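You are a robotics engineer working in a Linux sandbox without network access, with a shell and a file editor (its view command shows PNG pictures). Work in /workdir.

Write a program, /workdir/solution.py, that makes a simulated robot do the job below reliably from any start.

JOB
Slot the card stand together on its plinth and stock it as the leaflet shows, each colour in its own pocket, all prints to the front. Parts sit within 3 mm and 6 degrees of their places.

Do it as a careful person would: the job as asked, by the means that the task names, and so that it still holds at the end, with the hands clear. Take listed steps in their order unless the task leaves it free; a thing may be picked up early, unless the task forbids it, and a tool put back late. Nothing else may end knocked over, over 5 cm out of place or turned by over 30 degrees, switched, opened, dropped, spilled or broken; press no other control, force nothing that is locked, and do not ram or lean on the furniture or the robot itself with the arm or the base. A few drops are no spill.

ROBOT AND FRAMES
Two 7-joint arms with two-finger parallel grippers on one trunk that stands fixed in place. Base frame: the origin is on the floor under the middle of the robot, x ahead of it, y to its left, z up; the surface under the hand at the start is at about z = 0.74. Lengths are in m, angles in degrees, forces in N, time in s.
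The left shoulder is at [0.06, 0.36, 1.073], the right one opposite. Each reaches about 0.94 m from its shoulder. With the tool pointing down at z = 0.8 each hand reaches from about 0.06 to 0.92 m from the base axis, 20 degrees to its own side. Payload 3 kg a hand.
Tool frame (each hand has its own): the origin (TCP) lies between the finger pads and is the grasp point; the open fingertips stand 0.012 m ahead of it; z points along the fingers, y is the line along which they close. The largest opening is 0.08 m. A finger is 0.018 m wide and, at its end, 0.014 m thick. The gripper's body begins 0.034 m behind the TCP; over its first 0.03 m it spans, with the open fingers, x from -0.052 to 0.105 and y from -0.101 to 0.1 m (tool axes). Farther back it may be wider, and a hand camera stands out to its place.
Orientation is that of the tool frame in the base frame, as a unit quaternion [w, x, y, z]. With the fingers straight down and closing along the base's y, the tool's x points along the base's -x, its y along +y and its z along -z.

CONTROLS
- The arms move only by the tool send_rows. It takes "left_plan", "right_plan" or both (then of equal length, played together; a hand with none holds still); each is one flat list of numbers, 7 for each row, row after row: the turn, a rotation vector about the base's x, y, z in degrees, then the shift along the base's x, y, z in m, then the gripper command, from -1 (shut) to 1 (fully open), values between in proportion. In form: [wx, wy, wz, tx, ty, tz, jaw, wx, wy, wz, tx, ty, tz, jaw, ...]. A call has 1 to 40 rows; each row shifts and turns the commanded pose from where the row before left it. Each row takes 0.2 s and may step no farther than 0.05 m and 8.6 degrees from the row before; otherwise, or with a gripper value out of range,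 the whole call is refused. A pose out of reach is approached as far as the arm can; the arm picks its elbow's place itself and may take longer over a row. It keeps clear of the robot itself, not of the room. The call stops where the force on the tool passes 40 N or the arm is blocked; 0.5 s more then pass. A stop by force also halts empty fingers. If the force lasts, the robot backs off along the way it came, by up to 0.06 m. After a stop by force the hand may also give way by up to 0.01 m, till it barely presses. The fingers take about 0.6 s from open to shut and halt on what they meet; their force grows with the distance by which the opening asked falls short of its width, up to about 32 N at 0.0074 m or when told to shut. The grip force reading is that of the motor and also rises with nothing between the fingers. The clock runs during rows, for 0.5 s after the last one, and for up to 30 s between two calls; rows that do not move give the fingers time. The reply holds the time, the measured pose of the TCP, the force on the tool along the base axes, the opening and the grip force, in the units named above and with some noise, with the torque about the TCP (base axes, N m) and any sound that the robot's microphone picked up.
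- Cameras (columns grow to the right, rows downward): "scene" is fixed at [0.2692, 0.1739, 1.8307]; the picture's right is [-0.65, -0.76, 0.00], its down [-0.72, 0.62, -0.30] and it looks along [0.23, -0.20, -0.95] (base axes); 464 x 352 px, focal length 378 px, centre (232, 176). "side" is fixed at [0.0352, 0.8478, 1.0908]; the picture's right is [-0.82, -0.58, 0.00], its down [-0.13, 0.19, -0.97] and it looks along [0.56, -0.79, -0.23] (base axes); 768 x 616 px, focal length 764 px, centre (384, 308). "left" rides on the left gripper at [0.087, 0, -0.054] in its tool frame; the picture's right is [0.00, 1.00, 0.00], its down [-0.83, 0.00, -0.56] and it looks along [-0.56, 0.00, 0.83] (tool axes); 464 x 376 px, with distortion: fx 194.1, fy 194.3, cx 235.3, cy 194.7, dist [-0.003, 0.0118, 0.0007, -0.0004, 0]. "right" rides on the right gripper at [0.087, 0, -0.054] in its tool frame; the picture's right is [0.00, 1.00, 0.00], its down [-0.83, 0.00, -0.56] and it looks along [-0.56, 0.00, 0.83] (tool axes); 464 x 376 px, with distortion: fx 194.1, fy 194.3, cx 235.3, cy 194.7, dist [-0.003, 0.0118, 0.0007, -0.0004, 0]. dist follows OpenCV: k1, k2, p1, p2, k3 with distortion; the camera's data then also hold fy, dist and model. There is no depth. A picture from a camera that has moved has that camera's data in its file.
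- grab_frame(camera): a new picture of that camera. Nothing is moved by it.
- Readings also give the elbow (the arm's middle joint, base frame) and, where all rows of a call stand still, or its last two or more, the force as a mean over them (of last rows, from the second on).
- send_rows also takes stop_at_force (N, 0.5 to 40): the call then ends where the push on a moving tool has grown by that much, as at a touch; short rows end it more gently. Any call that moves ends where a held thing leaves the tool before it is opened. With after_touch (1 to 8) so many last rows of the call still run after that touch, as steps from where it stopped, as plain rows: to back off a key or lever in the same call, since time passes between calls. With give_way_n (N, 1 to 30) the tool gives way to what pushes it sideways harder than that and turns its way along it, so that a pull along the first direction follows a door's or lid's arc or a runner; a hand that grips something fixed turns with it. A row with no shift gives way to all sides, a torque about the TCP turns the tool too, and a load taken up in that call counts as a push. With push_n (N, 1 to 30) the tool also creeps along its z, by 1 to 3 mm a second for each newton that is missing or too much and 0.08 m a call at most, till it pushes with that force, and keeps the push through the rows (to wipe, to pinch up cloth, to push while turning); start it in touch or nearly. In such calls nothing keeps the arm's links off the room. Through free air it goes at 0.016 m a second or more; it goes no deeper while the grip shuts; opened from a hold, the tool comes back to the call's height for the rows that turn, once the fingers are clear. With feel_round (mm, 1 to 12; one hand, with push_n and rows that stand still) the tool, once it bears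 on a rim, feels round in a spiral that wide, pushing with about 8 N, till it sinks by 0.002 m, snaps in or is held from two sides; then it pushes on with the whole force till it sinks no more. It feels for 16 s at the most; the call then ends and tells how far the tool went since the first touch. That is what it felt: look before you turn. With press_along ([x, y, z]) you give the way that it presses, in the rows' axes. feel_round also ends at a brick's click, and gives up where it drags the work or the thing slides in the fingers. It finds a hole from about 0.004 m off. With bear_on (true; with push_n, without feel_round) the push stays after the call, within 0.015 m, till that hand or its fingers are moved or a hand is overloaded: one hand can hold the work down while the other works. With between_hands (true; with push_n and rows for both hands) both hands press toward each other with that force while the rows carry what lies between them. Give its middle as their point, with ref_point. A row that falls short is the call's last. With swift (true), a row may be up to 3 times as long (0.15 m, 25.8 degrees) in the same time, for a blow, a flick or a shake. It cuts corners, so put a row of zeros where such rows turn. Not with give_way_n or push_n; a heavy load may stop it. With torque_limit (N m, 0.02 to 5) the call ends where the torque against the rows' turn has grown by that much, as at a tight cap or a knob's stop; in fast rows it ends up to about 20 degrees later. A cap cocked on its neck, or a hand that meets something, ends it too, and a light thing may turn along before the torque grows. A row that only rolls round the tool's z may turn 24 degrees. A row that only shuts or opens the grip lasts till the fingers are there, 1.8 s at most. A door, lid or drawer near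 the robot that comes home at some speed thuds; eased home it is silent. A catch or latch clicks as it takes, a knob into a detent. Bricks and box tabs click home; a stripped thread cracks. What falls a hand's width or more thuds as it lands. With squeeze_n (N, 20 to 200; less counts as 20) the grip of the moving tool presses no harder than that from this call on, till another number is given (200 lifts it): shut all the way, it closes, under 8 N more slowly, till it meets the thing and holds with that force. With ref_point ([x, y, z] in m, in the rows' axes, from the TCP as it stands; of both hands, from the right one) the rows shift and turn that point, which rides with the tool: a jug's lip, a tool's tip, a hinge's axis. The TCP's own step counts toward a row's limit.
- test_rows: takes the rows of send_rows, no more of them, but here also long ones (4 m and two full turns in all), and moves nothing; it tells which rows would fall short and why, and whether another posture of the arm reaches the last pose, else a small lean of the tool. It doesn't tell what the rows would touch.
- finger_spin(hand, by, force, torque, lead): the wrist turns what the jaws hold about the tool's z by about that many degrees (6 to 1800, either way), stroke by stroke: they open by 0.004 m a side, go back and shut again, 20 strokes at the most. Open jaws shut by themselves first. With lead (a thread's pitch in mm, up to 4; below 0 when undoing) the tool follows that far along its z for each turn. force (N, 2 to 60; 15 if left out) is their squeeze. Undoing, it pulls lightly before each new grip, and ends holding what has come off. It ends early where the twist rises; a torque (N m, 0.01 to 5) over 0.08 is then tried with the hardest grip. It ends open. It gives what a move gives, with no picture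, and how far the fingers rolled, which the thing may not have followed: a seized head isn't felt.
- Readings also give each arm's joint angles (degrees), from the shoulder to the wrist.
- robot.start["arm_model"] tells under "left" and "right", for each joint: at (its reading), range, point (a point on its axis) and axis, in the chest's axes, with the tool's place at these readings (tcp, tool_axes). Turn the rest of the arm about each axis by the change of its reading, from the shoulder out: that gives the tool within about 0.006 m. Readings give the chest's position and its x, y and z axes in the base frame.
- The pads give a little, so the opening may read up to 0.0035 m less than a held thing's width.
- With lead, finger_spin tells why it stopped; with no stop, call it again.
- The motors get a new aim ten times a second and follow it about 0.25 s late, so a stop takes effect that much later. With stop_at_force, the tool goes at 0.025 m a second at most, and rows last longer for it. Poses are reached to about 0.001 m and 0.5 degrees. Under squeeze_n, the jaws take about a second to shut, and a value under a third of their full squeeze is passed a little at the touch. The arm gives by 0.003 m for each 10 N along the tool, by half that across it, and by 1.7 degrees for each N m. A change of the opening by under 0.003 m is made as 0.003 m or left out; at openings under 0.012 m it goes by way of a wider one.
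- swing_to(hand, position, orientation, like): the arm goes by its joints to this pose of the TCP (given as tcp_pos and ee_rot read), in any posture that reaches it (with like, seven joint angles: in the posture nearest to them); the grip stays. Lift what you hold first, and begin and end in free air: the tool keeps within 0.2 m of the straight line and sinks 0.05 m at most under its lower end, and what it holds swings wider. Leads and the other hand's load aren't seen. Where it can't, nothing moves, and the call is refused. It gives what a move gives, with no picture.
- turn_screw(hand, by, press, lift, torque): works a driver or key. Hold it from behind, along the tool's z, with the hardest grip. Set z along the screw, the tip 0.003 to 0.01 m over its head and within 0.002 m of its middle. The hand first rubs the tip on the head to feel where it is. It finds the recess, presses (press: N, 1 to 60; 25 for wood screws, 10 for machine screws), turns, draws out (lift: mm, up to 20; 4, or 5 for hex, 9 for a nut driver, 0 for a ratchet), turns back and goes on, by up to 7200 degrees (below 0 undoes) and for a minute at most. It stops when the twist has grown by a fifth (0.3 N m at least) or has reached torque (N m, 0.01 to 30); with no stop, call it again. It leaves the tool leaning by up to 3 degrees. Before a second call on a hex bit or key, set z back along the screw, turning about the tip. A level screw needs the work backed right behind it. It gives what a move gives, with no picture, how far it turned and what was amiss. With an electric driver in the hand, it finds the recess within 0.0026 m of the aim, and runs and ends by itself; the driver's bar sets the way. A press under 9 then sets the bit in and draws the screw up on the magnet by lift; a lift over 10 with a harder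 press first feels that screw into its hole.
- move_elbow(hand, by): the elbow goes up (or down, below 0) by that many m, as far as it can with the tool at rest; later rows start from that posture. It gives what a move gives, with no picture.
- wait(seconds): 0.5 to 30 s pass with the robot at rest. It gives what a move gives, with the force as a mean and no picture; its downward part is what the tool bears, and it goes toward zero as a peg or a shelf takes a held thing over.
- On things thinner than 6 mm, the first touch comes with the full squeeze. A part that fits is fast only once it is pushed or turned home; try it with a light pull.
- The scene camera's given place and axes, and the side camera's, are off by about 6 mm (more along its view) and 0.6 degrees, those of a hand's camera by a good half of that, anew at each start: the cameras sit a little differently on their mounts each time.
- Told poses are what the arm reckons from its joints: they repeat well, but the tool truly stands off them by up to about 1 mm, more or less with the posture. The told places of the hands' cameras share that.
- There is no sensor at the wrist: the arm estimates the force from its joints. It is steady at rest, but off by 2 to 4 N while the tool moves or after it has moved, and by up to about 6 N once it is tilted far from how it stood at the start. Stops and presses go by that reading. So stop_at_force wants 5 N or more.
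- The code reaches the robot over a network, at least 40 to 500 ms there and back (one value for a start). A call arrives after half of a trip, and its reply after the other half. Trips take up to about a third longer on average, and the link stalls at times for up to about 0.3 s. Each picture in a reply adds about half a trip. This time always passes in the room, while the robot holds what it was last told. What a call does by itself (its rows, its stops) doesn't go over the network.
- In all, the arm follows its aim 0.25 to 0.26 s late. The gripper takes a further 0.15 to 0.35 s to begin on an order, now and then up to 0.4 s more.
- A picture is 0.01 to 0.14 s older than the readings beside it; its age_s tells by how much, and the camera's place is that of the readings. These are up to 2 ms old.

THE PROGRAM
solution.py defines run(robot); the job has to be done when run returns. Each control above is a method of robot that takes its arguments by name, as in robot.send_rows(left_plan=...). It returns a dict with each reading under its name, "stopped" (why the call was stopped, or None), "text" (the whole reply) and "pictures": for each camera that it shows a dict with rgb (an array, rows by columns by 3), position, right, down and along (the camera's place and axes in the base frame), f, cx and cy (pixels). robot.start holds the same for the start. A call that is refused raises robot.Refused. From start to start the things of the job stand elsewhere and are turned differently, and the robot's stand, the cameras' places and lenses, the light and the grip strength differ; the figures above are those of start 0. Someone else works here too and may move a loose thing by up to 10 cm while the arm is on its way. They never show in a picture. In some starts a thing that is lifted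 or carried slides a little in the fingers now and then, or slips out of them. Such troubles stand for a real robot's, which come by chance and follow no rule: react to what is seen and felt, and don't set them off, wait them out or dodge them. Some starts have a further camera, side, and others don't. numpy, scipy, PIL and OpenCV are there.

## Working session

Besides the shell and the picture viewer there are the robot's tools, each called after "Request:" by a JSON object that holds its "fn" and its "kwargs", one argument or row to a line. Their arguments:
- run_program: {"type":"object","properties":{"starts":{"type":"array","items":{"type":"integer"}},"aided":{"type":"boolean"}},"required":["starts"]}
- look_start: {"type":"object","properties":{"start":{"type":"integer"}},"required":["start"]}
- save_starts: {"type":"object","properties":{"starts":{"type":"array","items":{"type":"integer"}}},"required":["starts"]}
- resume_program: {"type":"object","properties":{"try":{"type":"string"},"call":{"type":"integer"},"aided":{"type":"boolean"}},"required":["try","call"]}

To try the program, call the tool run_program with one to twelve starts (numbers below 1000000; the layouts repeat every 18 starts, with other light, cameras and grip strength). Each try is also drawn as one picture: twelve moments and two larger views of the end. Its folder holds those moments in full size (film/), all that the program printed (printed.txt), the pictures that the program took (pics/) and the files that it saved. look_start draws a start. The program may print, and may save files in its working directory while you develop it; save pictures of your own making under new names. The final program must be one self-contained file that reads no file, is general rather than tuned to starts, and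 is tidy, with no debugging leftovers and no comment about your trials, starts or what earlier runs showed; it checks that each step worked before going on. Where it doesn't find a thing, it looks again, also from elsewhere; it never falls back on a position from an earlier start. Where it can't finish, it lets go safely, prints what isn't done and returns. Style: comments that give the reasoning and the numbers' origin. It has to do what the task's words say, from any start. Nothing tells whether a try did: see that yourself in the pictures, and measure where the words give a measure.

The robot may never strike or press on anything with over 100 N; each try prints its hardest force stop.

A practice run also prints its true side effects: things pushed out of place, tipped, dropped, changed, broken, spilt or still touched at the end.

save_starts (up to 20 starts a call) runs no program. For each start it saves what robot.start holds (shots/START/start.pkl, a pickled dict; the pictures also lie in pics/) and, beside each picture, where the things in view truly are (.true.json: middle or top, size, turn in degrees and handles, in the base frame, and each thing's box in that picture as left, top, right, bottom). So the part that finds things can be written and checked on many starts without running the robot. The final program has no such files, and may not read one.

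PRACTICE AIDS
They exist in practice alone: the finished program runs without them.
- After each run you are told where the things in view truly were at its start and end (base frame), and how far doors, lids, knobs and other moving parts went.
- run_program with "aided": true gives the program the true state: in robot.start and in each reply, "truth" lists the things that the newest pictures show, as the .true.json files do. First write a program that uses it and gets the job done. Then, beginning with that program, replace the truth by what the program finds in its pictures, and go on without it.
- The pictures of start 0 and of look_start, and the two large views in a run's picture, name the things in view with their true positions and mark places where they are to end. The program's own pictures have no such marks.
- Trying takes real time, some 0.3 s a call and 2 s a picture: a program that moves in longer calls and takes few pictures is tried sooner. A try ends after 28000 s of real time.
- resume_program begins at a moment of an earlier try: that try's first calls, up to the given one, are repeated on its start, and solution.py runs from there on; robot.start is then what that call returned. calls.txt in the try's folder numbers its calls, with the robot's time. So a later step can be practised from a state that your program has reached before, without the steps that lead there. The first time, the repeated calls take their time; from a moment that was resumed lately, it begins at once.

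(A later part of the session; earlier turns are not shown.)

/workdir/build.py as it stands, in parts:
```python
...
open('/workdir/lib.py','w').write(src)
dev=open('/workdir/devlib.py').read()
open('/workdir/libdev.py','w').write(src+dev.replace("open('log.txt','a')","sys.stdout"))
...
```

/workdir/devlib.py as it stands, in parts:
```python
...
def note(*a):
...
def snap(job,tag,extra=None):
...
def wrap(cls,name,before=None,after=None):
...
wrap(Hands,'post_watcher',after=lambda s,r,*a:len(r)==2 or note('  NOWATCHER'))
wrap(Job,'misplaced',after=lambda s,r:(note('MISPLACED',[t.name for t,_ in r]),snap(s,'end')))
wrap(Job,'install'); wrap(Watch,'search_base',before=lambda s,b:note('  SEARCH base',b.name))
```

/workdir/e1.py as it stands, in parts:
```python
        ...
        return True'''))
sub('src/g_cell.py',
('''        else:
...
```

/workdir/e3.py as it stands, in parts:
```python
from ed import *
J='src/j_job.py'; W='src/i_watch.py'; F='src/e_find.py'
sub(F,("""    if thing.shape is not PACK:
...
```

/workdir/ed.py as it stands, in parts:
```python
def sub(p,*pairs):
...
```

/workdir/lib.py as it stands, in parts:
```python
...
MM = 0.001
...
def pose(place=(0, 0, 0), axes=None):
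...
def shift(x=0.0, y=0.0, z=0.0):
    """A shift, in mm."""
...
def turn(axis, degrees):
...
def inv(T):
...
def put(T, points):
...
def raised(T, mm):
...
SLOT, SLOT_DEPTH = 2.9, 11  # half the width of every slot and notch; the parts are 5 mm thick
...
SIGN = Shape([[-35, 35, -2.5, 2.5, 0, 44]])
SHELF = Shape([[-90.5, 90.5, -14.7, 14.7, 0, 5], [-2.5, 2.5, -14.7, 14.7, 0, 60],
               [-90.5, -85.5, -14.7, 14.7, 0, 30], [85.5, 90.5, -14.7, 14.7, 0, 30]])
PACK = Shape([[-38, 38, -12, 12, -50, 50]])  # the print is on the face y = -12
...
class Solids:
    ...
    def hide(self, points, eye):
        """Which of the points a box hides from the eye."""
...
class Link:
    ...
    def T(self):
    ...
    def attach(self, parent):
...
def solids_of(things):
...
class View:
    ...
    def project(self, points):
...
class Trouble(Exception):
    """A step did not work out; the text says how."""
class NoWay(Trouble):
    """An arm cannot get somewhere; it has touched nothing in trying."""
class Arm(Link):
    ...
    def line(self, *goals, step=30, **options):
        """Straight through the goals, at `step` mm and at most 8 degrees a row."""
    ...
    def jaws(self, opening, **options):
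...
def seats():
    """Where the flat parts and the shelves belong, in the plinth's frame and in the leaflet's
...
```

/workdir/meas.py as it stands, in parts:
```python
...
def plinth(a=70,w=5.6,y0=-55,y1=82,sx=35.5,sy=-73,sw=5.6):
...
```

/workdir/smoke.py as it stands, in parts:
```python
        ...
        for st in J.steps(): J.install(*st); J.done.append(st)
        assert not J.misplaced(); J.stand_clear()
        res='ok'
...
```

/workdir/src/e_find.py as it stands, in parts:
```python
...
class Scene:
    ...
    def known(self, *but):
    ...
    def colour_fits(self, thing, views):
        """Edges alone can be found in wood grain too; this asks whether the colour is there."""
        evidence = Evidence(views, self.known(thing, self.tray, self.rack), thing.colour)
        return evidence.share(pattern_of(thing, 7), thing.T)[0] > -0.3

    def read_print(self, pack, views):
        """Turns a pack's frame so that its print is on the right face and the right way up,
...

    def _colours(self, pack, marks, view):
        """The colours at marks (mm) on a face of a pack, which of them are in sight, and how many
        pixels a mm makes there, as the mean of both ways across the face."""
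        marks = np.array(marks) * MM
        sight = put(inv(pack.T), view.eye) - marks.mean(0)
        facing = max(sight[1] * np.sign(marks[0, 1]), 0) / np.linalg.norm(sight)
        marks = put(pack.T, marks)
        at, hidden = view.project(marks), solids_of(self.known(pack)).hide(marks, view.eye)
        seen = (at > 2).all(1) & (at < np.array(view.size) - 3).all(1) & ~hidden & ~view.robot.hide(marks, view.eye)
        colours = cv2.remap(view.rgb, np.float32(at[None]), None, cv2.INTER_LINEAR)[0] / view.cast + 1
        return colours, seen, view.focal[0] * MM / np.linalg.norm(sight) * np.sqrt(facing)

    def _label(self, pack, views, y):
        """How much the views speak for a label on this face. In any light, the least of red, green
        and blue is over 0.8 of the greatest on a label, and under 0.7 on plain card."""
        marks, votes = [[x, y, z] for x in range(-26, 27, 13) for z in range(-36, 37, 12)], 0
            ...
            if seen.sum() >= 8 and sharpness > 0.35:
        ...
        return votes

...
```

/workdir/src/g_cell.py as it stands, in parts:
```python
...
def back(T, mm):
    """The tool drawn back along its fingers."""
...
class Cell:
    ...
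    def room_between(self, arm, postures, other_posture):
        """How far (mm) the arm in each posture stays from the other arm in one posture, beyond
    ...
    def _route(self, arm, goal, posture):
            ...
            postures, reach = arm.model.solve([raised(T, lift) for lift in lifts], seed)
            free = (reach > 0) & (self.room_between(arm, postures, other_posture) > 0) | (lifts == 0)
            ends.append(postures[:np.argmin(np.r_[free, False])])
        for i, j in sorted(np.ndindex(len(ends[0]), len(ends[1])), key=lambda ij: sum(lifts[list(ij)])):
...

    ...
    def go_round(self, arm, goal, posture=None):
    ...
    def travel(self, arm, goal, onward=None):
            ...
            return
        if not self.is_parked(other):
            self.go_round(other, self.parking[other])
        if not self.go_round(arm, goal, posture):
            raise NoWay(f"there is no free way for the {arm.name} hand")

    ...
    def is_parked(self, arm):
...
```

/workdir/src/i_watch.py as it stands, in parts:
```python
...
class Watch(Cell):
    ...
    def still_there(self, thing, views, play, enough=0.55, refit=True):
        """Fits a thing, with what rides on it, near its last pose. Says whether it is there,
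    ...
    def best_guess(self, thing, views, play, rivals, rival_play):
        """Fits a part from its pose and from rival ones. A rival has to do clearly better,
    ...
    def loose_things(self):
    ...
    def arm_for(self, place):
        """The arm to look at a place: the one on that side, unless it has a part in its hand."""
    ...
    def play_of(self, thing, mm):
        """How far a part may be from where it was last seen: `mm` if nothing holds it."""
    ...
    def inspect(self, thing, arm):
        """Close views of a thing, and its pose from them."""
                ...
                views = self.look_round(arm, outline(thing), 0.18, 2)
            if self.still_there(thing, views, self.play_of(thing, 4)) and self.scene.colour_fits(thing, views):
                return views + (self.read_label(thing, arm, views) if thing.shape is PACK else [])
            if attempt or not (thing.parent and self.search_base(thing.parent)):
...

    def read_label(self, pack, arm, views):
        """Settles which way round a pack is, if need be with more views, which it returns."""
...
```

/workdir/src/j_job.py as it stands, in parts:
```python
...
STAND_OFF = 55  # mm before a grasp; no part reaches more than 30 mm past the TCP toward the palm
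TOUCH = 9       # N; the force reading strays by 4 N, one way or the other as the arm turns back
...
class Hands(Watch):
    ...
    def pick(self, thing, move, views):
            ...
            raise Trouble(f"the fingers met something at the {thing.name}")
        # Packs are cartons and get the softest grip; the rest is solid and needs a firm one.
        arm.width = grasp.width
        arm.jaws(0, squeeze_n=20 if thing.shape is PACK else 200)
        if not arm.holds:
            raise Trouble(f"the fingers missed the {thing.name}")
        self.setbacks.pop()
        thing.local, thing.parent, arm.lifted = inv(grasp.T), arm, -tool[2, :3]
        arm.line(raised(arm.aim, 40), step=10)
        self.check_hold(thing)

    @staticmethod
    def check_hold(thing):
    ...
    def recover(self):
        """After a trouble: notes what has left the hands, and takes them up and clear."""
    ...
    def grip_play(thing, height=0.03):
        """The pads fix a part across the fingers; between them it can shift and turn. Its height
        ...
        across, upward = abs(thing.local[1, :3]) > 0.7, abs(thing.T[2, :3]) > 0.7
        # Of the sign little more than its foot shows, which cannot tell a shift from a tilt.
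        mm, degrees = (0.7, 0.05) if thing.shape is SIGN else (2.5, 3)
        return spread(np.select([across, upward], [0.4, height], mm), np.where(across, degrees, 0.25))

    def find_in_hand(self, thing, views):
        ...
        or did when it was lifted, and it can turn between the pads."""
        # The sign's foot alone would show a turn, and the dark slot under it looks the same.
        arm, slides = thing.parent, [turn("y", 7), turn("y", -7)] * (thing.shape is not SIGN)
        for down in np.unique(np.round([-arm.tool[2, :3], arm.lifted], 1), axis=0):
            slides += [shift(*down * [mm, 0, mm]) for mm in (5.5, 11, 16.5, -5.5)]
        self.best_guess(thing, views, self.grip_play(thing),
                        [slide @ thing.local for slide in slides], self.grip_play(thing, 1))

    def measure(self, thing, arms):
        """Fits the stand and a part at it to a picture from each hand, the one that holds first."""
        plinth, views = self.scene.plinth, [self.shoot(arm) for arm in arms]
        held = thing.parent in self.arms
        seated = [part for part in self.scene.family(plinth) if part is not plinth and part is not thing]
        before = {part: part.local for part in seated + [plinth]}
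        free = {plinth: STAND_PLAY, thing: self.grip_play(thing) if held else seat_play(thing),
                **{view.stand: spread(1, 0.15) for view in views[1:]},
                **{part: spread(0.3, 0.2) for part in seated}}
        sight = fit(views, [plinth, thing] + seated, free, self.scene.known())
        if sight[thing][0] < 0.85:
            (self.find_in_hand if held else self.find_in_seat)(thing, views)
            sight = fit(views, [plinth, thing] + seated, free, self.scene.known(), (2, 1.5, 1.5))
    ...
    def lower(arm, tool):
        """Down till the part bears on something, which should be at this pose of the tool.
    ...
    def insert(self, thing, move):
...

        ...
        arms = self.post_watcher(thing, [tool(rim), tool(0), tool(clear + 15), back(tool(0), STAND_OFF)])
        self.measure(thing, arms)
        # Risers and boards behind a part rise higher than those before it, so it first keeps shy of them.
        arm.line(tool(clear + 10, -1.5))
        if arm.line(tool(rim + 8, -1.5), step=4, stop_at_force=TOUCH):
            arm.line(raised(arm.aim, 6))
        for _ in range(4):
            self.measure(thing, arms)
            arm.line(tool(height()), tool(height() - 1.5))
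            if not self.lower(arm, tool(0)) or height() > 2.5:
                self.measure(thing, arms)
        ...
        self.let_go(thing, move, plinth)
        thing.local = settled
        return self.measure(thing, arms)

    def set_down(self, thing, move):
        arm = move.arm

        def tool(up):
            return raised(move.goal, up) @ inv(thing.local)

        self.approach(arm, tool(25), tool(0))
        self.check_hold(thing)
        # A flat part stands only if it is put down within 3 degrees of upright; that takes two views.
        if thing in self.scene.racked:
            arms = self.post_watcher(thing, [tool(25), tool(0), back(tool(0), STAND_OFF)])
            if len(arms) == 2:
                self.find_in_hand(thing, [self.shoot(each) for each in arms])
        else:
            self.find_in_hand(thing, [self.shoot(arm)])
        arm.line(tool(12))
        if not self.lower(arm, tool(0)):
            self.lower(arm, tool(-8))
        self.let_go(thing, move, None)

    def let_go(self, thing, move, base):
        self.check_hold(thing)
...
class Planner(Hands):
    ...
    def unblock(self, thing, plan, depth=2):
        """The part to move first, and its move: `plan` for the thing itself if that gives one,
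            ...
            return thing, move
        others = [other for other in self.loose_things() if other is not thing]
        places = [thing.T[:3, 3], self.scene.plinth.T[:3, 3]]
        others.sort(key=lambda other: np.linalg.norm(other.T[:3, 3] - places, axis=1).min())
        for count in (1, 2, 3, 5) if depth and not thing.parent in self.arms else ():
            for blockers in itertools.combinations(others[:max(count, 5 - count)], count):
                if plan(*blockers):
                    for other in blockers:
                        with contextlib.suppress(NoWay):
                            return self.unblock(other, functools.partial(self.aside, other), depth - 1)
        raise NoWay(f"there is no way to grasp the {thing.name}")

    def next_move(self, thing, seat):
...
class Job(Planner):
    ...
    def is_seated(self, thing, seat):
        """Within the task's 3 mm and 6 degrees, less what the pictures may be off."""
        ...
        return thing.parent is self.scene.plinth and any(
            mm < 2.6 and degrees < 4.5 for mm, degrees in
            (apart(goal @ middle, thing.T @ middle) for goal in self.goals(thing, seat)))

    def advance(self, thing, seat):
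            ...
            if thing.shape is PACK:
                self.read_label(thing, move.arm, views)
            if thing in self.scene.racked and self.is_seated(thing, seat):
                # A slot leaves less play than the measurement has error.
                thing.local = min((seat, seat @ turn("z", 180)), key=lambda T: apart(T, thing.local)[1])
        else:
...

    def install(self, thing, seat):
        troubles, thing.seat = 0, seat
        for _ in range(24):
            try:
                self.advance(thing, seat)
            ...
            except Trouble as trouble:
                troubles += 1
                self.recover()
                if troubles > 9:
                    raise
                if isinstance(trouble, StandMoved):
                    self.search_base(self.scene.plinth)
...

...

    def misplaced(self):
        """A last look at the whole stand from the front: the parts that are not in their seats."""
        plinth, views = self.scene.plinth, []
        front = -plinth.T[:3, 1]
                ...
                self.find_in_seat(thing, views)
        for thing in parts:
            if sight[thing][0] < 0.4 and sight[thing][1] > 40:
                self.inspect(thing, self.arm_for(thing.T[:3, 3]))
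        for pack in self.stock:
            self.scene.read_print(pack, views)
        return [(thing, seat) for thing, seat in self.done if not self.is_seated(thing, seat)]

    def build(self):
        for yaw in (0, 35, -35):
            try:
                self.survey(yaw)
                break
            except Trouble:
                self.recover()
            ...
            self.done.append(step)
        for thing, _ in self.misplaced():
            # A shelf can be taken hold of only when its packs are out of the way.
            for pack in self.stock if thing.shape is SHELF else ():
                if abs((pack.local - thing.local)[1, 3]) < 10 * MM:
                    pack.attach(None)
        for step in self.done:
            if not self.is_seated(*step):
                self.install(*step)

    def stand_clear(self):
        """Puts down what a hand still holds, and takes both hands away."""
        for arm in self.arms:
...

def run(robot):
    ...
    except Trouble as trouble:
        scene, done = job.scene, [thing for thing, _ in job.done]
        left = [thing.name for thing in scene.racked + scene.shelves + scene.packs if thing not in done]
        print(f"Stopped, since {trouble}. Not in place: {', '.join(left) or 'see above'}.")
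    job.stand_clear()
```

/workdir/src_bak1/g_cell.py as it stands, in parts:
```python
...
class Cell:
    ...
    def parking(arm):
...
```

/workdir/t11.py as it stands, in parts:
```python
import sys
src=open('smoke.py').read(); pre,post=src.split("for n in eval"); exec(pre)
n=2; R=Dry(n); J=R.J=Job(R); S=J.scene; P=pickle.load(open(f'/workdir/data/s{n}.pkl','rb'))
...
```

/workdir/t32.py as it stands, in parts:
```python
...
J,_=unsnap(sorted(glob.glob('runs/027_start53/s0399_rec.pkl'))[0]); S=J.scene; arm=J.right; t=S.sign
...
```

```bash
cd /workdir && ls runs/027_start61 | grep -v '^s0' | head; grep -E "REL (shelf|.*pack)|MISPLACED|TROUBLE|ADVANCE (shelf|.*pack)" runs/027_start61/log.txt | cut -c1-130 | tail -60
```

```text
calls.txt
film
film.png
log.txt
pics
printed.txt
solution.py
[282]    REL shelf 2 [-0.    0.17 96.8   0.51  0.17  0.08] eye [-138.98  158.33  309.22]
[286]    REL shelf 2 [-0.28 -1.46 42.69 -0.28  0.15  0.14] eye [-139.22  157.38  309.15]
[292]    REL shelf 2 [-0.59  0.44  0.01 -0.3   0.05  0.17] eye [-139.19  157.95  308.94]
[292] ADVANCE shelf 3
[317]    REL shelf 3 [-0.25 -1.94 86.05 -0.23  0.06 -0.18] eye [112.96 110.89 253.91]
[321]    REL shelf 3 [ 0.02 -1.74 43.27 -0.75  0.08 -0.15] eye [112.77 111.04 253.94]
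[327]    REL shelf 3 [0.21 0.15 0.02 0.23 0.09 0.06] eye [112.9  111.25 254.12]
[327] ADVANCE shelf 1
[352]    REL shelf 1 [ 0.33  0.37 86.1   0.41 -0.04  0.06] eye [129.39  90.04 244.76]
[356]    REL shelf 1 [-1.05 -1.94 42.92 -0.83 -0.09 -0.  ] eye [129.16  90.17 244.85]
[362]    REL shelf 1 [ 0.44 -0.68  0.   -0.1   0.01 -0.48] eye [129.06  90.24 244.76]
[425] ADVANCE pink pack
[448] ADVANCE pink pack
[475] ADVANCE pink pack
[502]    REL pink pack [-0.77  0.5  81.44  0.01  0.18  0.21] eye [107.5  109.05 307.38]
[506]    REL pink pack [-0.49 -1.46 37.25 -0.1   0.02  0.28] eye [107.45 109.32 307.89]
[512]    REL pink pack [-0.35 -0.13 -0.   -0.09 -0.07 -0.26] eye [107.67 109.24 307.59]
[512] ADVANCE yellow pack
[535]    REL yellow pack [ 1.34 -1.79 80.25  0.21  0.9   0.65] eye [-95.9   86.99 282.6 ]
[539]    REL yellow pack [ 0.05 -0.7  37.31 -0.19  0.01  0.22] eye [-95.81  86.69 282.64]
[543]    REL yellow pack [-1.22  0.36  5.31 -0.29  0.88  0.28] eye [-96.98  86.47 282.5 ]
[547]    REL yellow pack [-2.67  1.81 -0.01  0.27 -0.16 -0.15] eye [-96.45  86.34 282.34]
[547] ADVANCE yellow pack
[555] ADVANCE blue pack
[578]    REL blue pack [-1.47  0.21 81.35 -0.67 -0.38 -0.63] eye [-194.41   60.44  292.04]
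[582]    REL blue pack [-2.89 -1.57 37.82  0.55  1.7   0.22] eye [-193.67   60.99  292.49]
[588]    REL blue pack [ 1.8  -0.38 -0.01  0.2  -0.31  0.89] eye [-193.6    60.63  292.52]
[588] ADVANCE red pack
[614]    REL red pack [ 0.9   0.22 80.79 -0.27 -0.31 -0.4 ] eye [-106.54   61.25  291.91]
[618]    REL red pack [-0.48 -1.55 37.52  0.04 -0.11  0.22] eye [-106.42   61.24  291.93]
[624]    REL red pack [-0.11 -0.3   0.    0.19 -0.15  0.35] eye [-106.44   61.05  291.96]
[624] ADVANCE green pack
[650]    REL green pack [-0.6  -0.4  92.29  0.03 -0.31  0.1 ] eye [-201.67   43.78  323.82]
[654]    REL green pack [-0.03 -0.46 37.36 -0.32 -0.3   0.2 ] eye [-201.88   44.73  323.63]
[660]    REL green pack [-0.71 -0.67  0.01  0.13 -0.37  0.19] eye [-201.5    44.54  323.62]
[660] ADVANCE purple pack
[685]    REL purple pack [-0.09 -0.53 92.35 -0.15 -0.55 -0.13] eye [-100.37  157.25  339.84]
[689]    REL purple pack [-0.48 -0.49 37.96 -0.01  0.31  0.06] eye [-99.89 156.8  340.31]
[695]    REL purple pack [-0.88 -0.02  0.01  0.5   0.04 -0.  ] eye [-99.5  156.81 339.75]
[706] MISPLACED ['yellow pack']
[706] ADVANCE yellow pack
[706] TROUBLE in next_move : there is no way to grasp the yellow pack
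[706] ADVANCE yellow pack
[706] TROUBLE in next_move : there is no way to grasp the yellow pack
[706] ADVANCE yellow pack
[706] TROUBLE in next_move : there is no way to grasp the yellow pack
[706] ADVANCE yellow pack
[706] TROUBLE in next_move : there is no way to grasp the yellow pack
[706] ADVANCE yellow pack
[706] TROUBLE in next_move : there is no way to grasp the yellow pack
[706] ADVANCE yellow pack
[706] TROUBLE in next_move : there is no way to grasp the yellow pack
[706] ADVANCE yellow pack
[706] TROUBLE in next_move : there is no way to grasp the yellow pack
[706] ADVANCE yellow pack
[706] TROUBLE in next_move : there is no way to grasp the yellow pack
[706] ADVANCE yellow pack
[706] TROUBLE in next_move : there is no way to grasp the yellow pack
[706] ADVANCE yellow pack
[706] TROUBLE in next_move : there is no way to grasp the yellow pack
```

```bash
cd /workdir && cat > e4.py <<'EOF'
from ed import *
sub('src/g_cell.py',
("""            free = (reach > 0) & (self.room_between(arm, postures, other_posture) > 0) | (lifts == 0)
""","""            to_other = self.room_between(arm, postures, other_posture)
            free = (reach > 0) & (to_other > min(0, to_other[0]) - 6) | (lifts == 0)
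"""),
("""        if not self.is_parked(other):
            self.go_round(other, self.parking[other])
""","""        if not (self.is_parked(other) or self.go_round(other, self.parking[other])):
            for each in (arm, other):  # this arm may be what bars the other one's way
                self.go_round(each, self.parking[each])
"""))
sub('src/e_find.py',
("""        \"\"\"Edges alone can be found in wood grain too; this asks whether the colour is there.\"\"\"
""","""        \"\"\"Edges alone can be found in wood grain too; this asks whether the colour is there.\"\"\"
        if thing.shape is SIGN:
            return self._darkness(thing, views) > 0.6
"""),
("""    def _colours(self, pack, marks, view):
        \"\"\"The colours at marks (mm) on a face of a pack, which of them are in sight, and how many
        pixels a mm makes there, as the mean of both ways across the face.\"\"\"
        marks = np.array(marks) * MM
        sight = put(inv(pack.T), view.eye) - marks.mean(0)
        facing = max(sight[1] * np.sign(marks[0, 1]), 0) / np.linalg.norm(sight)
        marks = put(pack.T, marks)
        at, hidden = view.project(marks), solids_of(self.known(pack)).hide(marks, view.eye)
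""","""    def _colours(self, thing, marks, view):
        \"\"\"The colours at marks (mm) on a part's front or back, which of them are in sight, and how
        many pixels a mm makes there, as the mean of both ways across the face.\"\"\"
        marks = np.array(marks) * MM
        sight = put(inv(thing.T), view.eye) - marks.mean(0)
        facing = max(sight[1] * np.sign(marks[0, 1]), 0) / np.linalg.norm(sight)
        marks = put(thing.T, marks)
        at, hidden = view.project(marks), solids_of(self.known(thing)).hide(marks, view.eye)
"""),
("""    def _label(self, pack, views, y):
""","""    def _darkness(self, sign, views):
        \"\"\"The share of the sign's faces in sight that is dark. Even where it gleams it stays under
        a grey level of 118, which wood and white card exceed.\"\"\"
        dark = []
        for y, view in itertools.product((-2.7, 2.7), views):
            marks = [[x, y, z] for x in range(-30, 31, 6) for z in range(4, 41, 4)]
            colours, seen, sharpness = self._colours(sign, marks, view)
            dark += list(colours[seen & (sharpness > 0.25)].max(1) < 118)
        return sum(dark) / max(len(dark), 1)

    def _label(self, pack, views, y):
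"""))
sub('src/i_watch.py',
("""            if self.still_there(thing, views, self.play_of(thing, 4)) and self.scene.colour_fits(thing, views):
""","""            # Its dark slot bears out half the edges of a sign that has toppled.
            enough = 0.68 if thing.shape is SIGN and thing.parent is self.scene.plinth else 0.55
            if (self.still_there(thing, views, self.play_of(thing, 4), enough)
                    and self.scene.colour_fits(thing, views)):
"""))
sub('src/j_job.py',
("""        # Packs are cartons and get the softest grip; the rest is solid and needs a firm one.
        arm.width = grasp.width
        arm.jaws(0, squeeze_n=20 if thing.shape is PACK else 200)
        if not arm.holds:
            raise Trouble(f"the fingers missed the {thing.name}")
        self.setbacks.pop()
        thing.local, thing.parent, arm.lifted = inv(grasp.T), arm, -tool[2, :3]
        arm.line(raised(arm.aim, 40), step=10)
        self.check_hold(thing)
""","""        self.grip(thing, move)
        self.setbacks.pop()
        thing.local = inv(grasp.T)
        arm.line(raised(arm.aim, 40), step=10)
        self.check_hold(thing)

    @staticmethod
    def grip(thing, move):
        \"\"\"Packs are cartons and get the softest grip; the rest is solid and needs a firm one.\"\"\"
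        arm = move.arm
        arm.width, arm.lifted = move.grasp.width, -arm.tool[2, :3]
        arm.jaws(0, squeeze_n=20 if thing.shape is PACK else 200)
        if not arm.holds:
            raise Trouble(f"the fingers missed the {thing.name}")
        thing.attach(arm)
"""),
("""        # Of the sign little more than its foot shows, which cannot tell a shift from a tilt.
        mm, degrees = (0.7, 0.05) if thing.shape is SIGN else (2.5, 3)
""","""        # Of the sign little more than its foot shows, which hardly tells a shift from a tilt.
        mm, degrees, height = (1.5, 1.2, 0.8) if thing.shape is SIGN else (2.5, 3, height)
"""),
("""        # The sign's foot alone would show a turn, and the dark slot under it looks the same.
        arm, slides = thing.parent, [turn("y", 7), turn("y", -7)] * (thing.shape is not SIGN)
        for down in np.unique(np.round([-arm.tool[2, :3], arm.lifted], 1), axis=0):
            slides += [shift(*down * [mm, 0, mm]) for mm in (5.5, 11, 16.5, -5.5)]
        self.best_guess(thing, views, self.grip_play(thing),
                        [slide @ thing.local for slide in slides], self.grip_play(thing, 1))
""","""        arm, slides = thing.parent, [turn("y", 7), turn("y", -7)]
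        for down in np.unique(np.round([-arm.tool[2, :3], arm.lifted], 1), axis=0):
            slides += [shift(*down * [mm, 0, mm]) for mm in (5.5, 11, 16.5, -5.5)]
        # The sign's dark slot would pass for its foot; feel_foot sees to that part.
        rivals = [slide @ thing.local for slide in slides if thing.shape is not SIGN]
        self.best_guess(thing, views, self.grip_play(thing), rivals, self.grip_play(thing, 1))

    def feel_foot(self, sign, goal):
        \"\"\"A touch on the plinth, just before the sign's slot, tells how far it has slid down.\"\"\"
        arm = sign.parent
        spot = self.scene.plinth.T @ shift(4, -5, SLOT_DEPTH) @ goal @ inv(sign.local)
        arm.line(raised(spot, 20))
        self.lower(arm, spot)
        slid = (arm.tool[2, 3] - spot[2, 3]) / MM + 0.5  # the pads stay pressed by 0.5 mm
        if slid > 2:
            sign.local = inv(arm.tool) @ raised(sign.T, -slid)
        arm.line(raised(arm.aim, 8))
"""),
("""        self.measure(thing, arms)
        # Risers and boards behind a part rise higher than those before it, so it first keeps shy of them.
        arm.line(tool(clear + 10, -1.5))
        if arm.line(tool(rim + 8, -1.5), step=4, stop_at_force=TOUCH):
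            arm.line(raised(arm.aim, 6))
""","""        self.measure(thing, arms)
        if thing.shape is SIGN:
            self.feel_foot(thing, goal)
        else:
            # Risers and boards behind a part rise higher than those before it, so it keeps shy of them.
            arm.line(tool(clear + 10, -1.5))
            if arm.line(tool(rim + 8, -1.5), step=4, stop_at_force=TOUCH):
                arm.line(raised(arm.aim, 6))
"""),
("""        thing.local = settled
        return self.measure(thing, arms)
""","""        thing.local = settled
        views = self.measure(thing, arms)
        for _ in range(2):
            off = (thing.T - plinth.T @ goal)[:3, 3] * [1, 1, 0]
            if thing in self.scene.racked or np.linalg.norm(off) < 1.4 * MM:
                break
            self.centre(thing, move, off)
            views = self.measure(thing, arms)
        return views

    def centre(self, thing, move, off):
        \"\"\"Takes a part again just as it was let go, and moves it back by what it stands off its seat.
        Across the fingers the pads do about half of that by themselves.\"\"\"
        arm, centred = move.arm, inv(thing.parent.T) @ pose(-off) @ thing.T
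        if arm.line(back(arm.aim, -STAND_OFF), step=5, stop_at_force=TOUCH):
            raise Trouble(f"the fingers met something at the {thing.name}")
        self.grip(thing, move)
        across = arm.aim[:3, 1]
        tool = pose(across * (off @ across) / 2 - off) @ arm.aim
        arm.line(raised(arm.aim, 5), raised(tool, 5))
        self.lower(arm, tool)
        self.let_go(thing, move, self.scene.plinth)
        thing.local = centred
"""),
("""        self.let_go(thing, move, None)
""","""        self.let_go(thing, move, None)
        thing.local[2, 3] = move.goal[2, 3]  # however it hung in the fingers, it now stands on the ground
"""),
("""        others = [other for other in self.loose_things() if other is not thing]
        places = [thing.T[:3, 3], self.scene.plinth.T[:3, 3]]
        others.sort(key=lambda other: np.linalg.norm(other.T[:3, 3] - places, axis=1).min())
        for count in (1, 2, 3, 5) if depth and not thing.parent in self.arms else ():
            for blockers in itertools.combinations(others[:max(count, 5 - count)], count):
                if plan(*blockers):
                    for other in blockers:
                        with contextlib.suppress(NoWay):
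                            return self.unblock(other, functools.partial(self.aside, other), depth - 1)
        raise NoWay(f"there is no way to grasp the {thing.name}")
""","""        for blockers in self.neighbours(thing) if depth and thing.parent not in self.arms else ():
            if plan(*blockers):
                for other in blockers:
                    with contextlib.suppress(NoWay):
                        return self.unblock(other, functools.partial(self.aside, other), depth - 1)
        raise NoWay(f"there is no way to grasp the {thing.name}")

    def neighbours(self, thing):
        \"\"\"Groups of parts that may be in the way of a thing: loose ones first, then packs that are
        already in their pockets, and the fewest and nearest first.\"\"\"
        scene = self.scene
        places = [thing.T[:3, 3], scene.plinth.T[:3, 3]]
        for parts in (self.loose_things(), [pack for pack in scene.packs if pack.parent is scene.plinth]):
            others = sorted((other for other in parts if other is not thing),
                            key=lambda other: np.linalg.norm(other.T[:3, 3] - places, axis=1).min())
            for count in (1, 2, 3, 5):
                yield from itertools.combinations(others[:max(count, 5 - count)], min(count, len(others)) or 1)
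"""),
("""            mm < 2.6 and degrees < 4.5 for mm, degrees in""","""            mm < 2.8 and degrees < 4.5 for mm, degrees in"""),
("""                self.read_label(thing, move.arm, views)
""","""                self.read_label(thing, move.arm, views)
            if thing.shape is SIGN:  # the hand that put it in hides most of it
                self.inspect(thing, move.arm)
"""),
("""        troubles, thing.seat = 0, seat
        for _ in range(24):
""","""        troubles, thing.seat = [], seat
        for _ in range(30):
"""),
("""                troubles += 1
                self.recover()
                if troubles > 9:
                    raise
""","""                troubles.append(str(trouble))
                self.recover()
                if len(troubles) >= 12 or troubles.count(str(trouble)) >= 6:
                    raise
"""),
("""        for thing in parts:
            if sight[thing][0] < 0.4 and sight[thing][1] > 40:
                self.inspect(thing, self.arm_for(thing.T[:3, 3]))
        for pack in self.stock:
            self.scene.read_print(pack, views)
        return [(thing, seat) for thing, seat in self.done if not self.is_seated(thing, seat)]
""","""        for pack in self.stock:
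            self.scene.read_print(pack, views)
        for thing, seat in self.done:
            if sight[thing][0] < 0.4 and sight[thing][1] > 40 or not self.is_seated(thing, seat):
                self.inspect(thing, self.arm_for(thing.T[:3, 3]))
        return self.unseated()

    def unseated(self):
        return [(thing, seat) for thing, seat in self.done if not self.is_seated(thing, seat)]
"""),
("""        for thing, _ in self.misplaced():
            # A shelf can be taken hold of only when its packs are out of the way.
            for pack in self.stock if thing.shape is SHELF else ():
                if abs((pack.local - thing.local)[1, 3]) < 10 * MM:
                    pack.attach(None)
        for step in self.done:
            if not self.is_seated(*step):
                self.install(*step)
""","""        self.check_stand()
        for _ in range(12):  # to get at one part, others may have to come out again
            if not self.unseated():
                return
            self.install(*self.unseated()[0])
        raise Trouble("parts keep coming out of their places")
"""),
("""    def misplaced(self):
        \"\"\"A last look at the whole stand from the front: the parts that are not in their seats.\"\"\"
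""","""    def check_stand(self):
        \"\"\"A last look at the whole stand from the front, and a closer one at what seems amiss.\"\"\"
"""),
("""                self.inspect(thing, self.arm_for(thing.T[:3, 3]))
        return self.unseated()
""","""                self.inspect(thing, self.arm_for(thing.T[:3, 3]))
"""),
("""        scene, done = job.scene, [thing for thing, _ in job.done]
        left = [thing.name for thing in scene.racked + scene.shelves + scene.packs if thing not in done]
        print(f"Stopped, since {trouble}. Not in place: {', '.join(left) or 'see above'}.")
""","""        print(f"Stopped, since {trouble}. Not done: {', '.join(job.left_over()) or 'the last check'}.")
"""),
("""    def stand_clear(self):
""","""    def left_over(self):
        scene = self.scene
        seated = [thing for thing, seat in self.done if self.is_seated(thing, seat)]
        return [thing.name for thing in scene.racked + scene.shelves + scene.packs if thing not in seated]

    def stand_clear(self):
"""))
sub('devlib.py',("wrap(Job,'misplaced',after=lambda s,r:(note('MISPLACED',[t.name for t,_ in r]),snap(s,'end')))","wrap(Job,'check_stand',after=lambda s,r:(note('MISPLACED',[t.name for t,_ in s.unseated()]),snap(s,'end')))\nwrap(Hands,'centre',before=lambda s,t,m,o:note('  CENTRE',t.name,o*1e3)); wrap(Hands,'feel_foot',before=lambda s,t,g:setattr(s,'b4',t.local),after=lambda s,r,t,g:note('  FOOT',mm(inv(s.b4)@t.local))); wrap(Scene,'_darkness',after=lambda s,r,*a:note('    darkness',round(r,2)))"))
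sub('smoke.py',("assert not J.misplaced()","J.check_stand(); assert not J.unseated()"))
EOF
python e4.py && python build.py x4.py && python t32.py && python smoke.py "[0]"
```

```text
[ 0.33 -0.25  0.83] [-36.3   9.2   0.5 146.5  37.   75.5  17.3] [40.] [-2.25]
299 [[ 0.36 -0.21  0.92]
 [ 0.35 -0.2   0.92]
 [ 0.36 -0.21  0.89]
 [ 0.36 -0.2   0.89]
 [ 0.25 -0.1   0.8 ]
 [ 0.25 -0.11  0.83]]
[17.47] [[ 25.73 -14.13   0.08 156.53   1.92  52.54   4.44]] False [-133.76]
[17.26] [[ 30.14 -14.31  -0.16 156.74  -3.31  52.4   -7.66]] False [-139.06]
[17.13] [[ 25.74  -8.86   0.08 156.87   2.07  46.93   4.2 ]] False [-157.36]
[30.59] [[ -0.04 -29.21  -0.   143.41  -0.    65.8   -0.03]] False [-24.05]
park left True [18.1] [  62.3   53.8    4.3   68.9   -1.1   82.3 -173.9]
ready left True
[34.98 35.03 35.09 35.16 34.4  29.03 17.42] [-2.93 -7.45 -2.04 12.01  4.65 20.6  10.9 ]
0 ok 395 calls [] [] 58
```

Request:
{"fn": "run_program", "kwargs": {
  "starts": [52,53,55,61,62,63]
}}

```text
start 52: the program ran to its end; ended at 1034 s after 639 calls; force stops 0; side effects: none; picture: runs/028_start52/film.png
truly, at the start (base frame, m): card stand plinth middle [0.468, -0.022, 0.748], turned -87.0 degrees; price sign middle [0.31, 0.227, 0.77], turned -75.0 degrees; low cross board middle [0.353, 0.239, 0.777], turned -75.0 degrees; cross board middle [0.397, 0.25, 0.792], turned -75.0 degrees; cross board middle [0.44, 0.262, 0.792], turned -75.0 degrees; tall cross board middle [0.484, 0.273, 0.797], turned -75.0 degrees; stepped cheek middle [0.527, 0.285, 0.802], turned -75.0 degrees; stepped cheek middle [0.571, 0.296, 0.802], turned -75.0 degrees; pocket shelf middle [0.276, -0.261, 0.778], turned -106.0 degrees; pocket shelf middle [0.349, -0.305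, 0.778], turned -92.0 degrees; pocket shelf middle [0.418, -0.359, 0.778], turned -88.0 degrees; note card pack middle [0.543, -0.391, 0.798], turned -30.0 degrees; note card pack middle [0.593, -0.31, 0.798], turned 3.0 degrees; note card pack middle [0.467, -0.457, 0.795], turned -102.0 degrees; note card pack middle [0.698, -0.323, 0.79], turned 22.0 degrees; note card pack middle [0.54, -0.221, 0.798], turned 142.0 degrees
truly, at the end (base frame, m): card stand plinth middle [0.47, -0.023, 0.748], turned -88.0 degrees; price sign middle [0.396, -0.026, 0.767], turned -88.0 degrees; low cross board middle [0.428, -0.025, 0.787], turned -88.0 degrees; cross board middle [0.463, -0.023, 0.802], turned -88.0 degrees; cross board middle [0.499, -0.021, 0.832], turned -87.0 degrees; tall cross board middle [0.535, -0.02, 0.867], turned -87.0 degrees; stepped cheek middle [0.484, -0.092, 0.799], turned 2.0 degrees; stepped cheek middle [0.478, 0.048, 0.799], turned 2.0 degrees; pocket shelf middle [0.517, -0.021, 0.872], turned 93.0 degrees; pocket shelf middle [0.482, -0.022, 0.842], turned 93.0 degrees; pocket shelf middle [0.446, -0.024, 0.812], turned -87.0 degrees; note card pack middle [0.444, 0.02, 0.837], turned -87.0 degrees; note card pack middle [0.447, -0.067, 0.837], turned -87.0 degrees; note card pack middle [0.479, 0.021, 0.867], turned -87.0 degrees; note card pack middle [0.484, -0.066, 0.867], turned -87.0 degrees; note card pack middle [0.516, 0.022, 0.897], turned -88.0 degrees

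start 53: the program ran to its end; ended at 1229 s after 698 calls; force stops 0; side effects: none; picture: runs/028_start53/film.png
truly, at the start (base frame, m): card stand plinth middle [0.469, -0.024, 0.748], turned -96.0 degrees; price sign middle [0.308, 0.271, 0.77], turned -89.0 degrees; low cross board middle [0.353, 0.272, 0.777], turned -89.0 degrees; cross board middle [0.398, 0.273, 0.792], turned -89.0 degrees; cross board middle [0.443, 0.274, 0.792], turned -89.0 degrees; tall cross board middle [0.488, 0.275, 0.797], turned -89.0 degrees; stepped cheek middle [0.533, 0.276, 0.802], turned -89.0 degrees; stepped cheek middle [0.578, 0.276, 0.802], turned -89.0 degrees; pocket shelf middle [0.295, -0.31, 0.778], turned -90.0 degrees; pocket shelf middle [0.354, -0.31, 0.778], turned -90.0 degrees; pocket shelf middle [0.413, -0.31, 0.778], turned -90.0 degrees; note card pack middle [0.616, -0.508, 0.752], turned 178.0 degrees; note card pack middle [0.712, -0.327, 0.79], turned 69.0 degrees; note card pack middle [0.472, -0.366, 0.798], turned -90.0 degrees; note card pack middle [0.634, -0.376, 0.795], turned 16.0 degrees; note card pack middle [0.528, -0.254, 0.798], turned -90.0 degrees
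truly, at the end (base frame, m): card stand plinth middle [0.467, -0.024, 0.748], turned -96.0 degrees; price sign middle [0.394, -0.016, 0.767], turned -96.0 degrees; low cross board middle [0.425, -0.019, 0.787], turned -96.0 degrees; cross board middle [0.461, -0.023, 0.802], turned 84.0 degrees; cross board middle [0.497, -0.027, 0.832], turned -96.0 degrees; tall cross board middle [0.532, -0.031, 0.867], turned -96.0 degrees; stepped cheek middle [0.471, -0.095, 0.799], turned -6.0 degrees; stepped cheek middle [0.486, 0.045, 0.799], turned -6.0 degrees; pocket shelf middle [0.479, -0.025, 0.842], turned 84.0 degrees; pocket shelf middle [0.514, -0.029, 0.872], turned 84.0 degrees; pocket shelf middle [0.443, -0.022, 0.812], turned -96.0 degrees; note card pack middle [0.448, 0.022, 0.837], turned -96.0 degrees; note card pack middle [0.438, -0.065, 0.837], turned -96.0 degrees; note card pack middle [0.484, 0.019, 0.867], turned -97.0 degrees; note card pack middle [0.475, -0.069, 0.867], turned -97.0 degrees; note card pack middle [0.519, 0.015, 0.897], turned -97.0 degrees

start 55: the program ran to its end; ended at 1635 s after 784 calls; force stops 0; side effects: none; picture: runs/028_start55/film.png
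truly, at the start (base frame, m): card stand plinth middle [0.528, -0.066, 0.748], turned -90.0 degrees; price sign middle [0.383, 0.251, 0.77], turned -96.0 degrees; low cross board middle [0.428, 0.246, 0.777], turned -96.0 degrees; cross board middle [0.473, 0.241, 0.792], turned -96.0 degrees; cross board middle [0.518, 0.236, 0.792], turned -96.0 degrees; tall cross board middle [0.562, 0.231, 0.797], turned -96.0 degrees; stepped cheek middle [0.607, 0.226, 0.802], turned -96.0 degrees; stepped cheek middle [0.652, 0.221, 0.802], turned -96.0 degrees; pocket shelf middle [0.345, -0.36, 0.778], turned -90.0 degrees; pocket shelf middle [0.404, -0.36, 0.778], turned -90.0 degrees; pocket shelf middle [0.463, -0.36, 0.778], turned -90.0 degrees; note card pack middle [0.624, -0.543, 0.752], turned -2.0 degrees; note card pack middle [0.701, -0.405, 0.79], turned 46.0 degrees; note card pack middle [0.525, -0.472, 0.798], turned 75.0 degrees; note card pack middle [0.791, -0.304, 0.79], turned 0.0 degrees; note card pack middle [0.578, -0.304, 0.798], turned -90.0 degrees
truly, at the end (base frame, m): card stand plinth middle [0.528, -0.066, 0.748], turned -90.0 degrees; price sign middle [0.453, -0.065, 0.767], turned -90.0 degrees; low cross board middle [0.485, -0.066, 0.787], turned -90.0 degrees; cross board middle [0.521, -0.066, 0.802], turned -90.0 degrees; cross board middle [0.557, -0.067, 0.832], turned -90.0 degrees; tall cross board middle [0.593, -0.067, 0.867], turned -90.0 degrees; stepped cheek middle [0.538, -0.136, 0.799], turned 0.0 degrees; stepped cheek middle [0.54, 0.004, 0.799], turned 0.0 degrees; pocket shelf middle [0.504, -0.066, 0.812], turned 90.0 degrees; pocket shelf middle [0.575, -0.066, 0.872], turned 90.0 degrees; pocket shelf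 middle [0.539, -0.066, 0.842], turned -90.0 degrees; note card pack middle [0.502, -0.022, 0.837], turned -91.0 degrees; note card pack middle [0.501, -0.11, 0.837], turned -90.0 degrees; note card pack middle [0.539, -0.024, 0.867], turned -90.0 degrees; note card pack middle [0.538, -0.11, 0.867], turned -91.0 degrees; note card pack middle [0.575, -0.023, 0.897], turned -90.0 degrees

start 61: the program ran to its end; ended at 711 s after 436 calls; force stops 0; side effects: none; picture: runs/028_start61/film.png
truly, at the start (base frame, m): card stand plinth middle [0.458, -0.002, 0.748], turned -102.0 degrees; price sign middle [0.315, 0.293, 0.77], turned -76.0 degrees; low cross board middle [0.358, 0.304, 0.777], turned -76.0 degrees; cross board middle [0.402, 0.314, 0.792], turned -76.0 degrees; cross board middle [0.446, 0.325, 0.792], turned -76.0 degrees; tall cross board middle [0.489, 0.336, 0.797], turned -76.0 degrees; stepped cheek middle [0.533, 0.347, 0.802], turned -76.0 degrees; stepped cheek middle [0.577, 0.357, 0.802], turned -76.0 degrees; pocket shelf middle [0.295, -0.31, 0.778], turned -90.0 degrees; pocket shelf middle [0.354, -0.31, 0.778], turned -90.0 degrees; pocket shelf middle [0.413, -0.31, 0.778], turned -90.0 degrees; note card pack middle [0.539, -0.397, 0.798], turned 96.0 degrees; note card pack middle [0.587, -0.335, 0.798], turned -81.0 degrees; note card pack middle [0.472, -0.366, 0.798], turned -90.0 degrees; note card pack middle [0.738, -0.367, 0.79], turned 32.0 degrees; note card pack middle [0.528, -0.254, 0.798], turned -90.0 degrees
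truly, at the end (base frame, m): card stand plinth middle [0.46, -0.004, 0.748], turned -102.0 degrees; price sign middle [0.603, 0.144, 0.742], turned -150.0 degrees; low cross board middle [0.418, 0.005, 0.787], turned -102.0 degrees; cross board middle [0.454, -0.003, 0.802], turned -102.0 degrees; cross board middle [0.489, -0.01, 0.832], turned -102.0 degrees; tall cross board middle [0.524, -0.018, 0.867], turned -102.0 degrees; stepped cheek middle [0.457, -0.075, 0.799], turned -12.0 degrees; stepped cheek middle [0.486, 0.062, 0.799], turned -12.0 degrees; pocket shelf middle [0.471, -0.007, 0.842], turned 78.0 degrees; pocket shelf middle [0.506, -0.013, 0.872], turned 78.0 degrees; pocket shelf middle [0.437, 0.001, 0.812], turned -102.0 degrees; note card pack middle [0.539, -0.397, 0.798], turned 96.0 degrees; note card pack middle [0.587, -0.335, 0.798], turned -81.0 degrees; note card pack middle [0.472, -0.366, 0.798], turned -90.0 degrees; note card pack middle [0.738, -0.367, 0.79], turned 32.0 degrees; note card pack middle [0.528, -0.254, 0.798], turned -90.0 degrees
Stopped, since there is no way to grasp the price sign. Not done: price sign, pink pack, red pack, yellow pack, green pack, blue pack, purple pack.

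start 62: the program ran to its end; ended at 1288 s after 766 calls; force stops 0; side effects: none; picture: runs/028_start62/film.png
truly, at the start (base frame, m): card stand plinth middle [0.457, 0.035, 0.748], turned -95.0 degrees; price sign middle [0.324, 0.374, 0.77], turned -91.0 degrees; low cross board middle [0.369, 0.373, 0.777], turned -91.0 degrees; cross board middle [0.414, 0.372, 0.792], turned -91.0 degrees; cross board middle [0.459, 0.371, 0.792], turned -91.0 degrees; tall cross board middle [0.504, 0.369, 0.797], turned -91.0 degrees; stepped cheek middle [0.549, 0.368, 0.802], turned -91.0 degrees; stepped cheek middle [0.594, 0.367, 0.802], turned -91.0 degrees; pocket shelf middle [0.288, -0.308, 0.778], turned -89.0 degrees; pocket shelf middle [0.354, -0.26, 0.778], turned -90.0 degrees; pocket shelf middle [0.417, -0.24, 0.778], turned -79.0 degrees; note card pack middle [0.547, -0.447, 0.79], turned -71.0 degrees; note card pack middle [0.67, -0.212, 0.752], turned 98.0 degrees; note card pack middle [0.472, -0.316, 0.798], turned -90.0 degrees; note card pack middle [0.551, -0.111, 0.79], turned 180.0 degrees; note card pack middle [0.528, -0.204, 0.798], turned -90.0 degrees
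truly, at the end (base frame, m): card stand plinth middle [0.457, 0.035, 0.748], turned -95.0 degrees; price sign middle [0.383, 0.041, 0.767], turned -95.0 degrees; low cross board middle [0.415, 0.038, 0.787], turned -94.0 degrees; cross board middle [0.451, 0.035, 0.802], turned -94.0 degrees; cross board middle [0.487, 0.033, 0.832], turned -95.0 degrees; tall cross board middle [0.522, 0.03, 0.867], turned -94.0 degrees; stepped cheek middle [0.463, -0.036, 0.799], turned -5.0 degrees; stepped cheek middle [0.474, 0.104, 0.799], turned -5.0 degrees; pocket shelf middle [0.468, 0.033, 0.842], turned 86.0 degrees; pocket shelf middle [0.505, 0.032, 0.872], turned 86.0 degrees; pocket shelf middle [0.432, 0.037, 0.812], turned -94.0 degrees; note card pack middle [0.436, 0.082, 0.837], turned -94.0 degrees; note card pack middle [0.429, -0.007, 0.837], turned -96.0 degrees; note card pack middle [0.471, 0.079, 0.867], turned -96.0 degrees; note card pack middle [0.466, -0.011, 0.867], turned -95.0 degrees; note card pack middle [0.508, 0.075, 0.897], turned -96.0 degrees

start 63: the program ran to its end; ended at 1214 s after 815 calls; force stops 0; side effects: none; picture: runs/028_start63/film.png
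truly, at the start (base frame, m): card stand plinth middle [0.514, 0.102, 0.748], turned -87.0 degrees; price sign middle [0.358, 0.397, 0.77], turned -99.0 degrees; low cross board middle [0.403, 0.39, 0.777], turned -99.0 degrees; cross board middle [0.447, 0.383, 0.792], turned -99.0 degrees; cross board middle [0.492, 0.376, 0.792], turned -99.0 degrees; tall cross board middle [0.536, 0.369, 0.797], turned -99.0 degrees; stepped cheek middle [0.581, 0.362, 0.802], turned -99.0 degrees; stepped cheek middle [0.625, 0.356, 0.802], turned -99.0 degrees; pocket shelf middle [0.329, -0.284, 0.778], turned 105.0 degrees; pocket shelf middle [0.404, -0.26, 0.778], turned -90.0 degrees; pocket shelf middle [0.463, -0.26, 0.778], turned -90.0 degrees; note card pack middle [0.552, -0.443, 0.79], turned -148.0 degrees; note card pack middle [0.642, -0.18, 0.798], turned 139.0 degrees; note card pack middle [0.522, -0.316, 0.798], turned -90.0 degrees; note card pack middle [0.653, -0.297, 0.798], turned 14.0 degrees; note card pack middle [0.578, -0.204, 0.798], turned -90.0 degrees
truly, at the end (base frame, m): card stand plinth middle [0.514, 0.102, 0.748], turned -87.0 degrees; price sign middle [0.389, -0.167, 0.75], turned 120.0 degrees; low cross board middle [0.472, 0.1, 0.787], turned 93.0 degrees; cross board middle [0.508, 0.102, 0.802], turned 93.0 degrees; cross board middle [0.544, 0.103, 0.832], turned 93.0 degrees; tall cross board middle [0.579, 0.105, 0.867], turned 93.0 degrees; stepped cheek middle [0.529, 0.032, 0.799], turned 3.0 degrees; stepped cheek middle [0.522, 0.172, 0.799], turned 3.0 degrees; pocket shelf middle [0.526, 0.103, 0.842], turned -87.0 degrees; pocket shelf middle [0.562, 0.104, 0.872], turned -87.0 degrees; pocket shelf middle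 [0.49, 0.101, 0.812], turned -87.0 degrees; note card pack middle [0.552, -0.443, 0.79], turned -148.0 degrees; note card pack middle [0.642, -0.18, 0.798], turned 140.0 degrees; note card pack middle [0.522, -0.316, 0.798], turned -90.0 degrees; note card pack middle [0.653, -0.297, 0.798], turned 14.0 degrees; note card pack middle [0.578, -0.204, 0.798], turned -90.0 degrees
Stopped, since the price sign is not to be found. Not done: price sign, pink pack, red pack, yellow pack, green pack, blue pack, purple pack.
```

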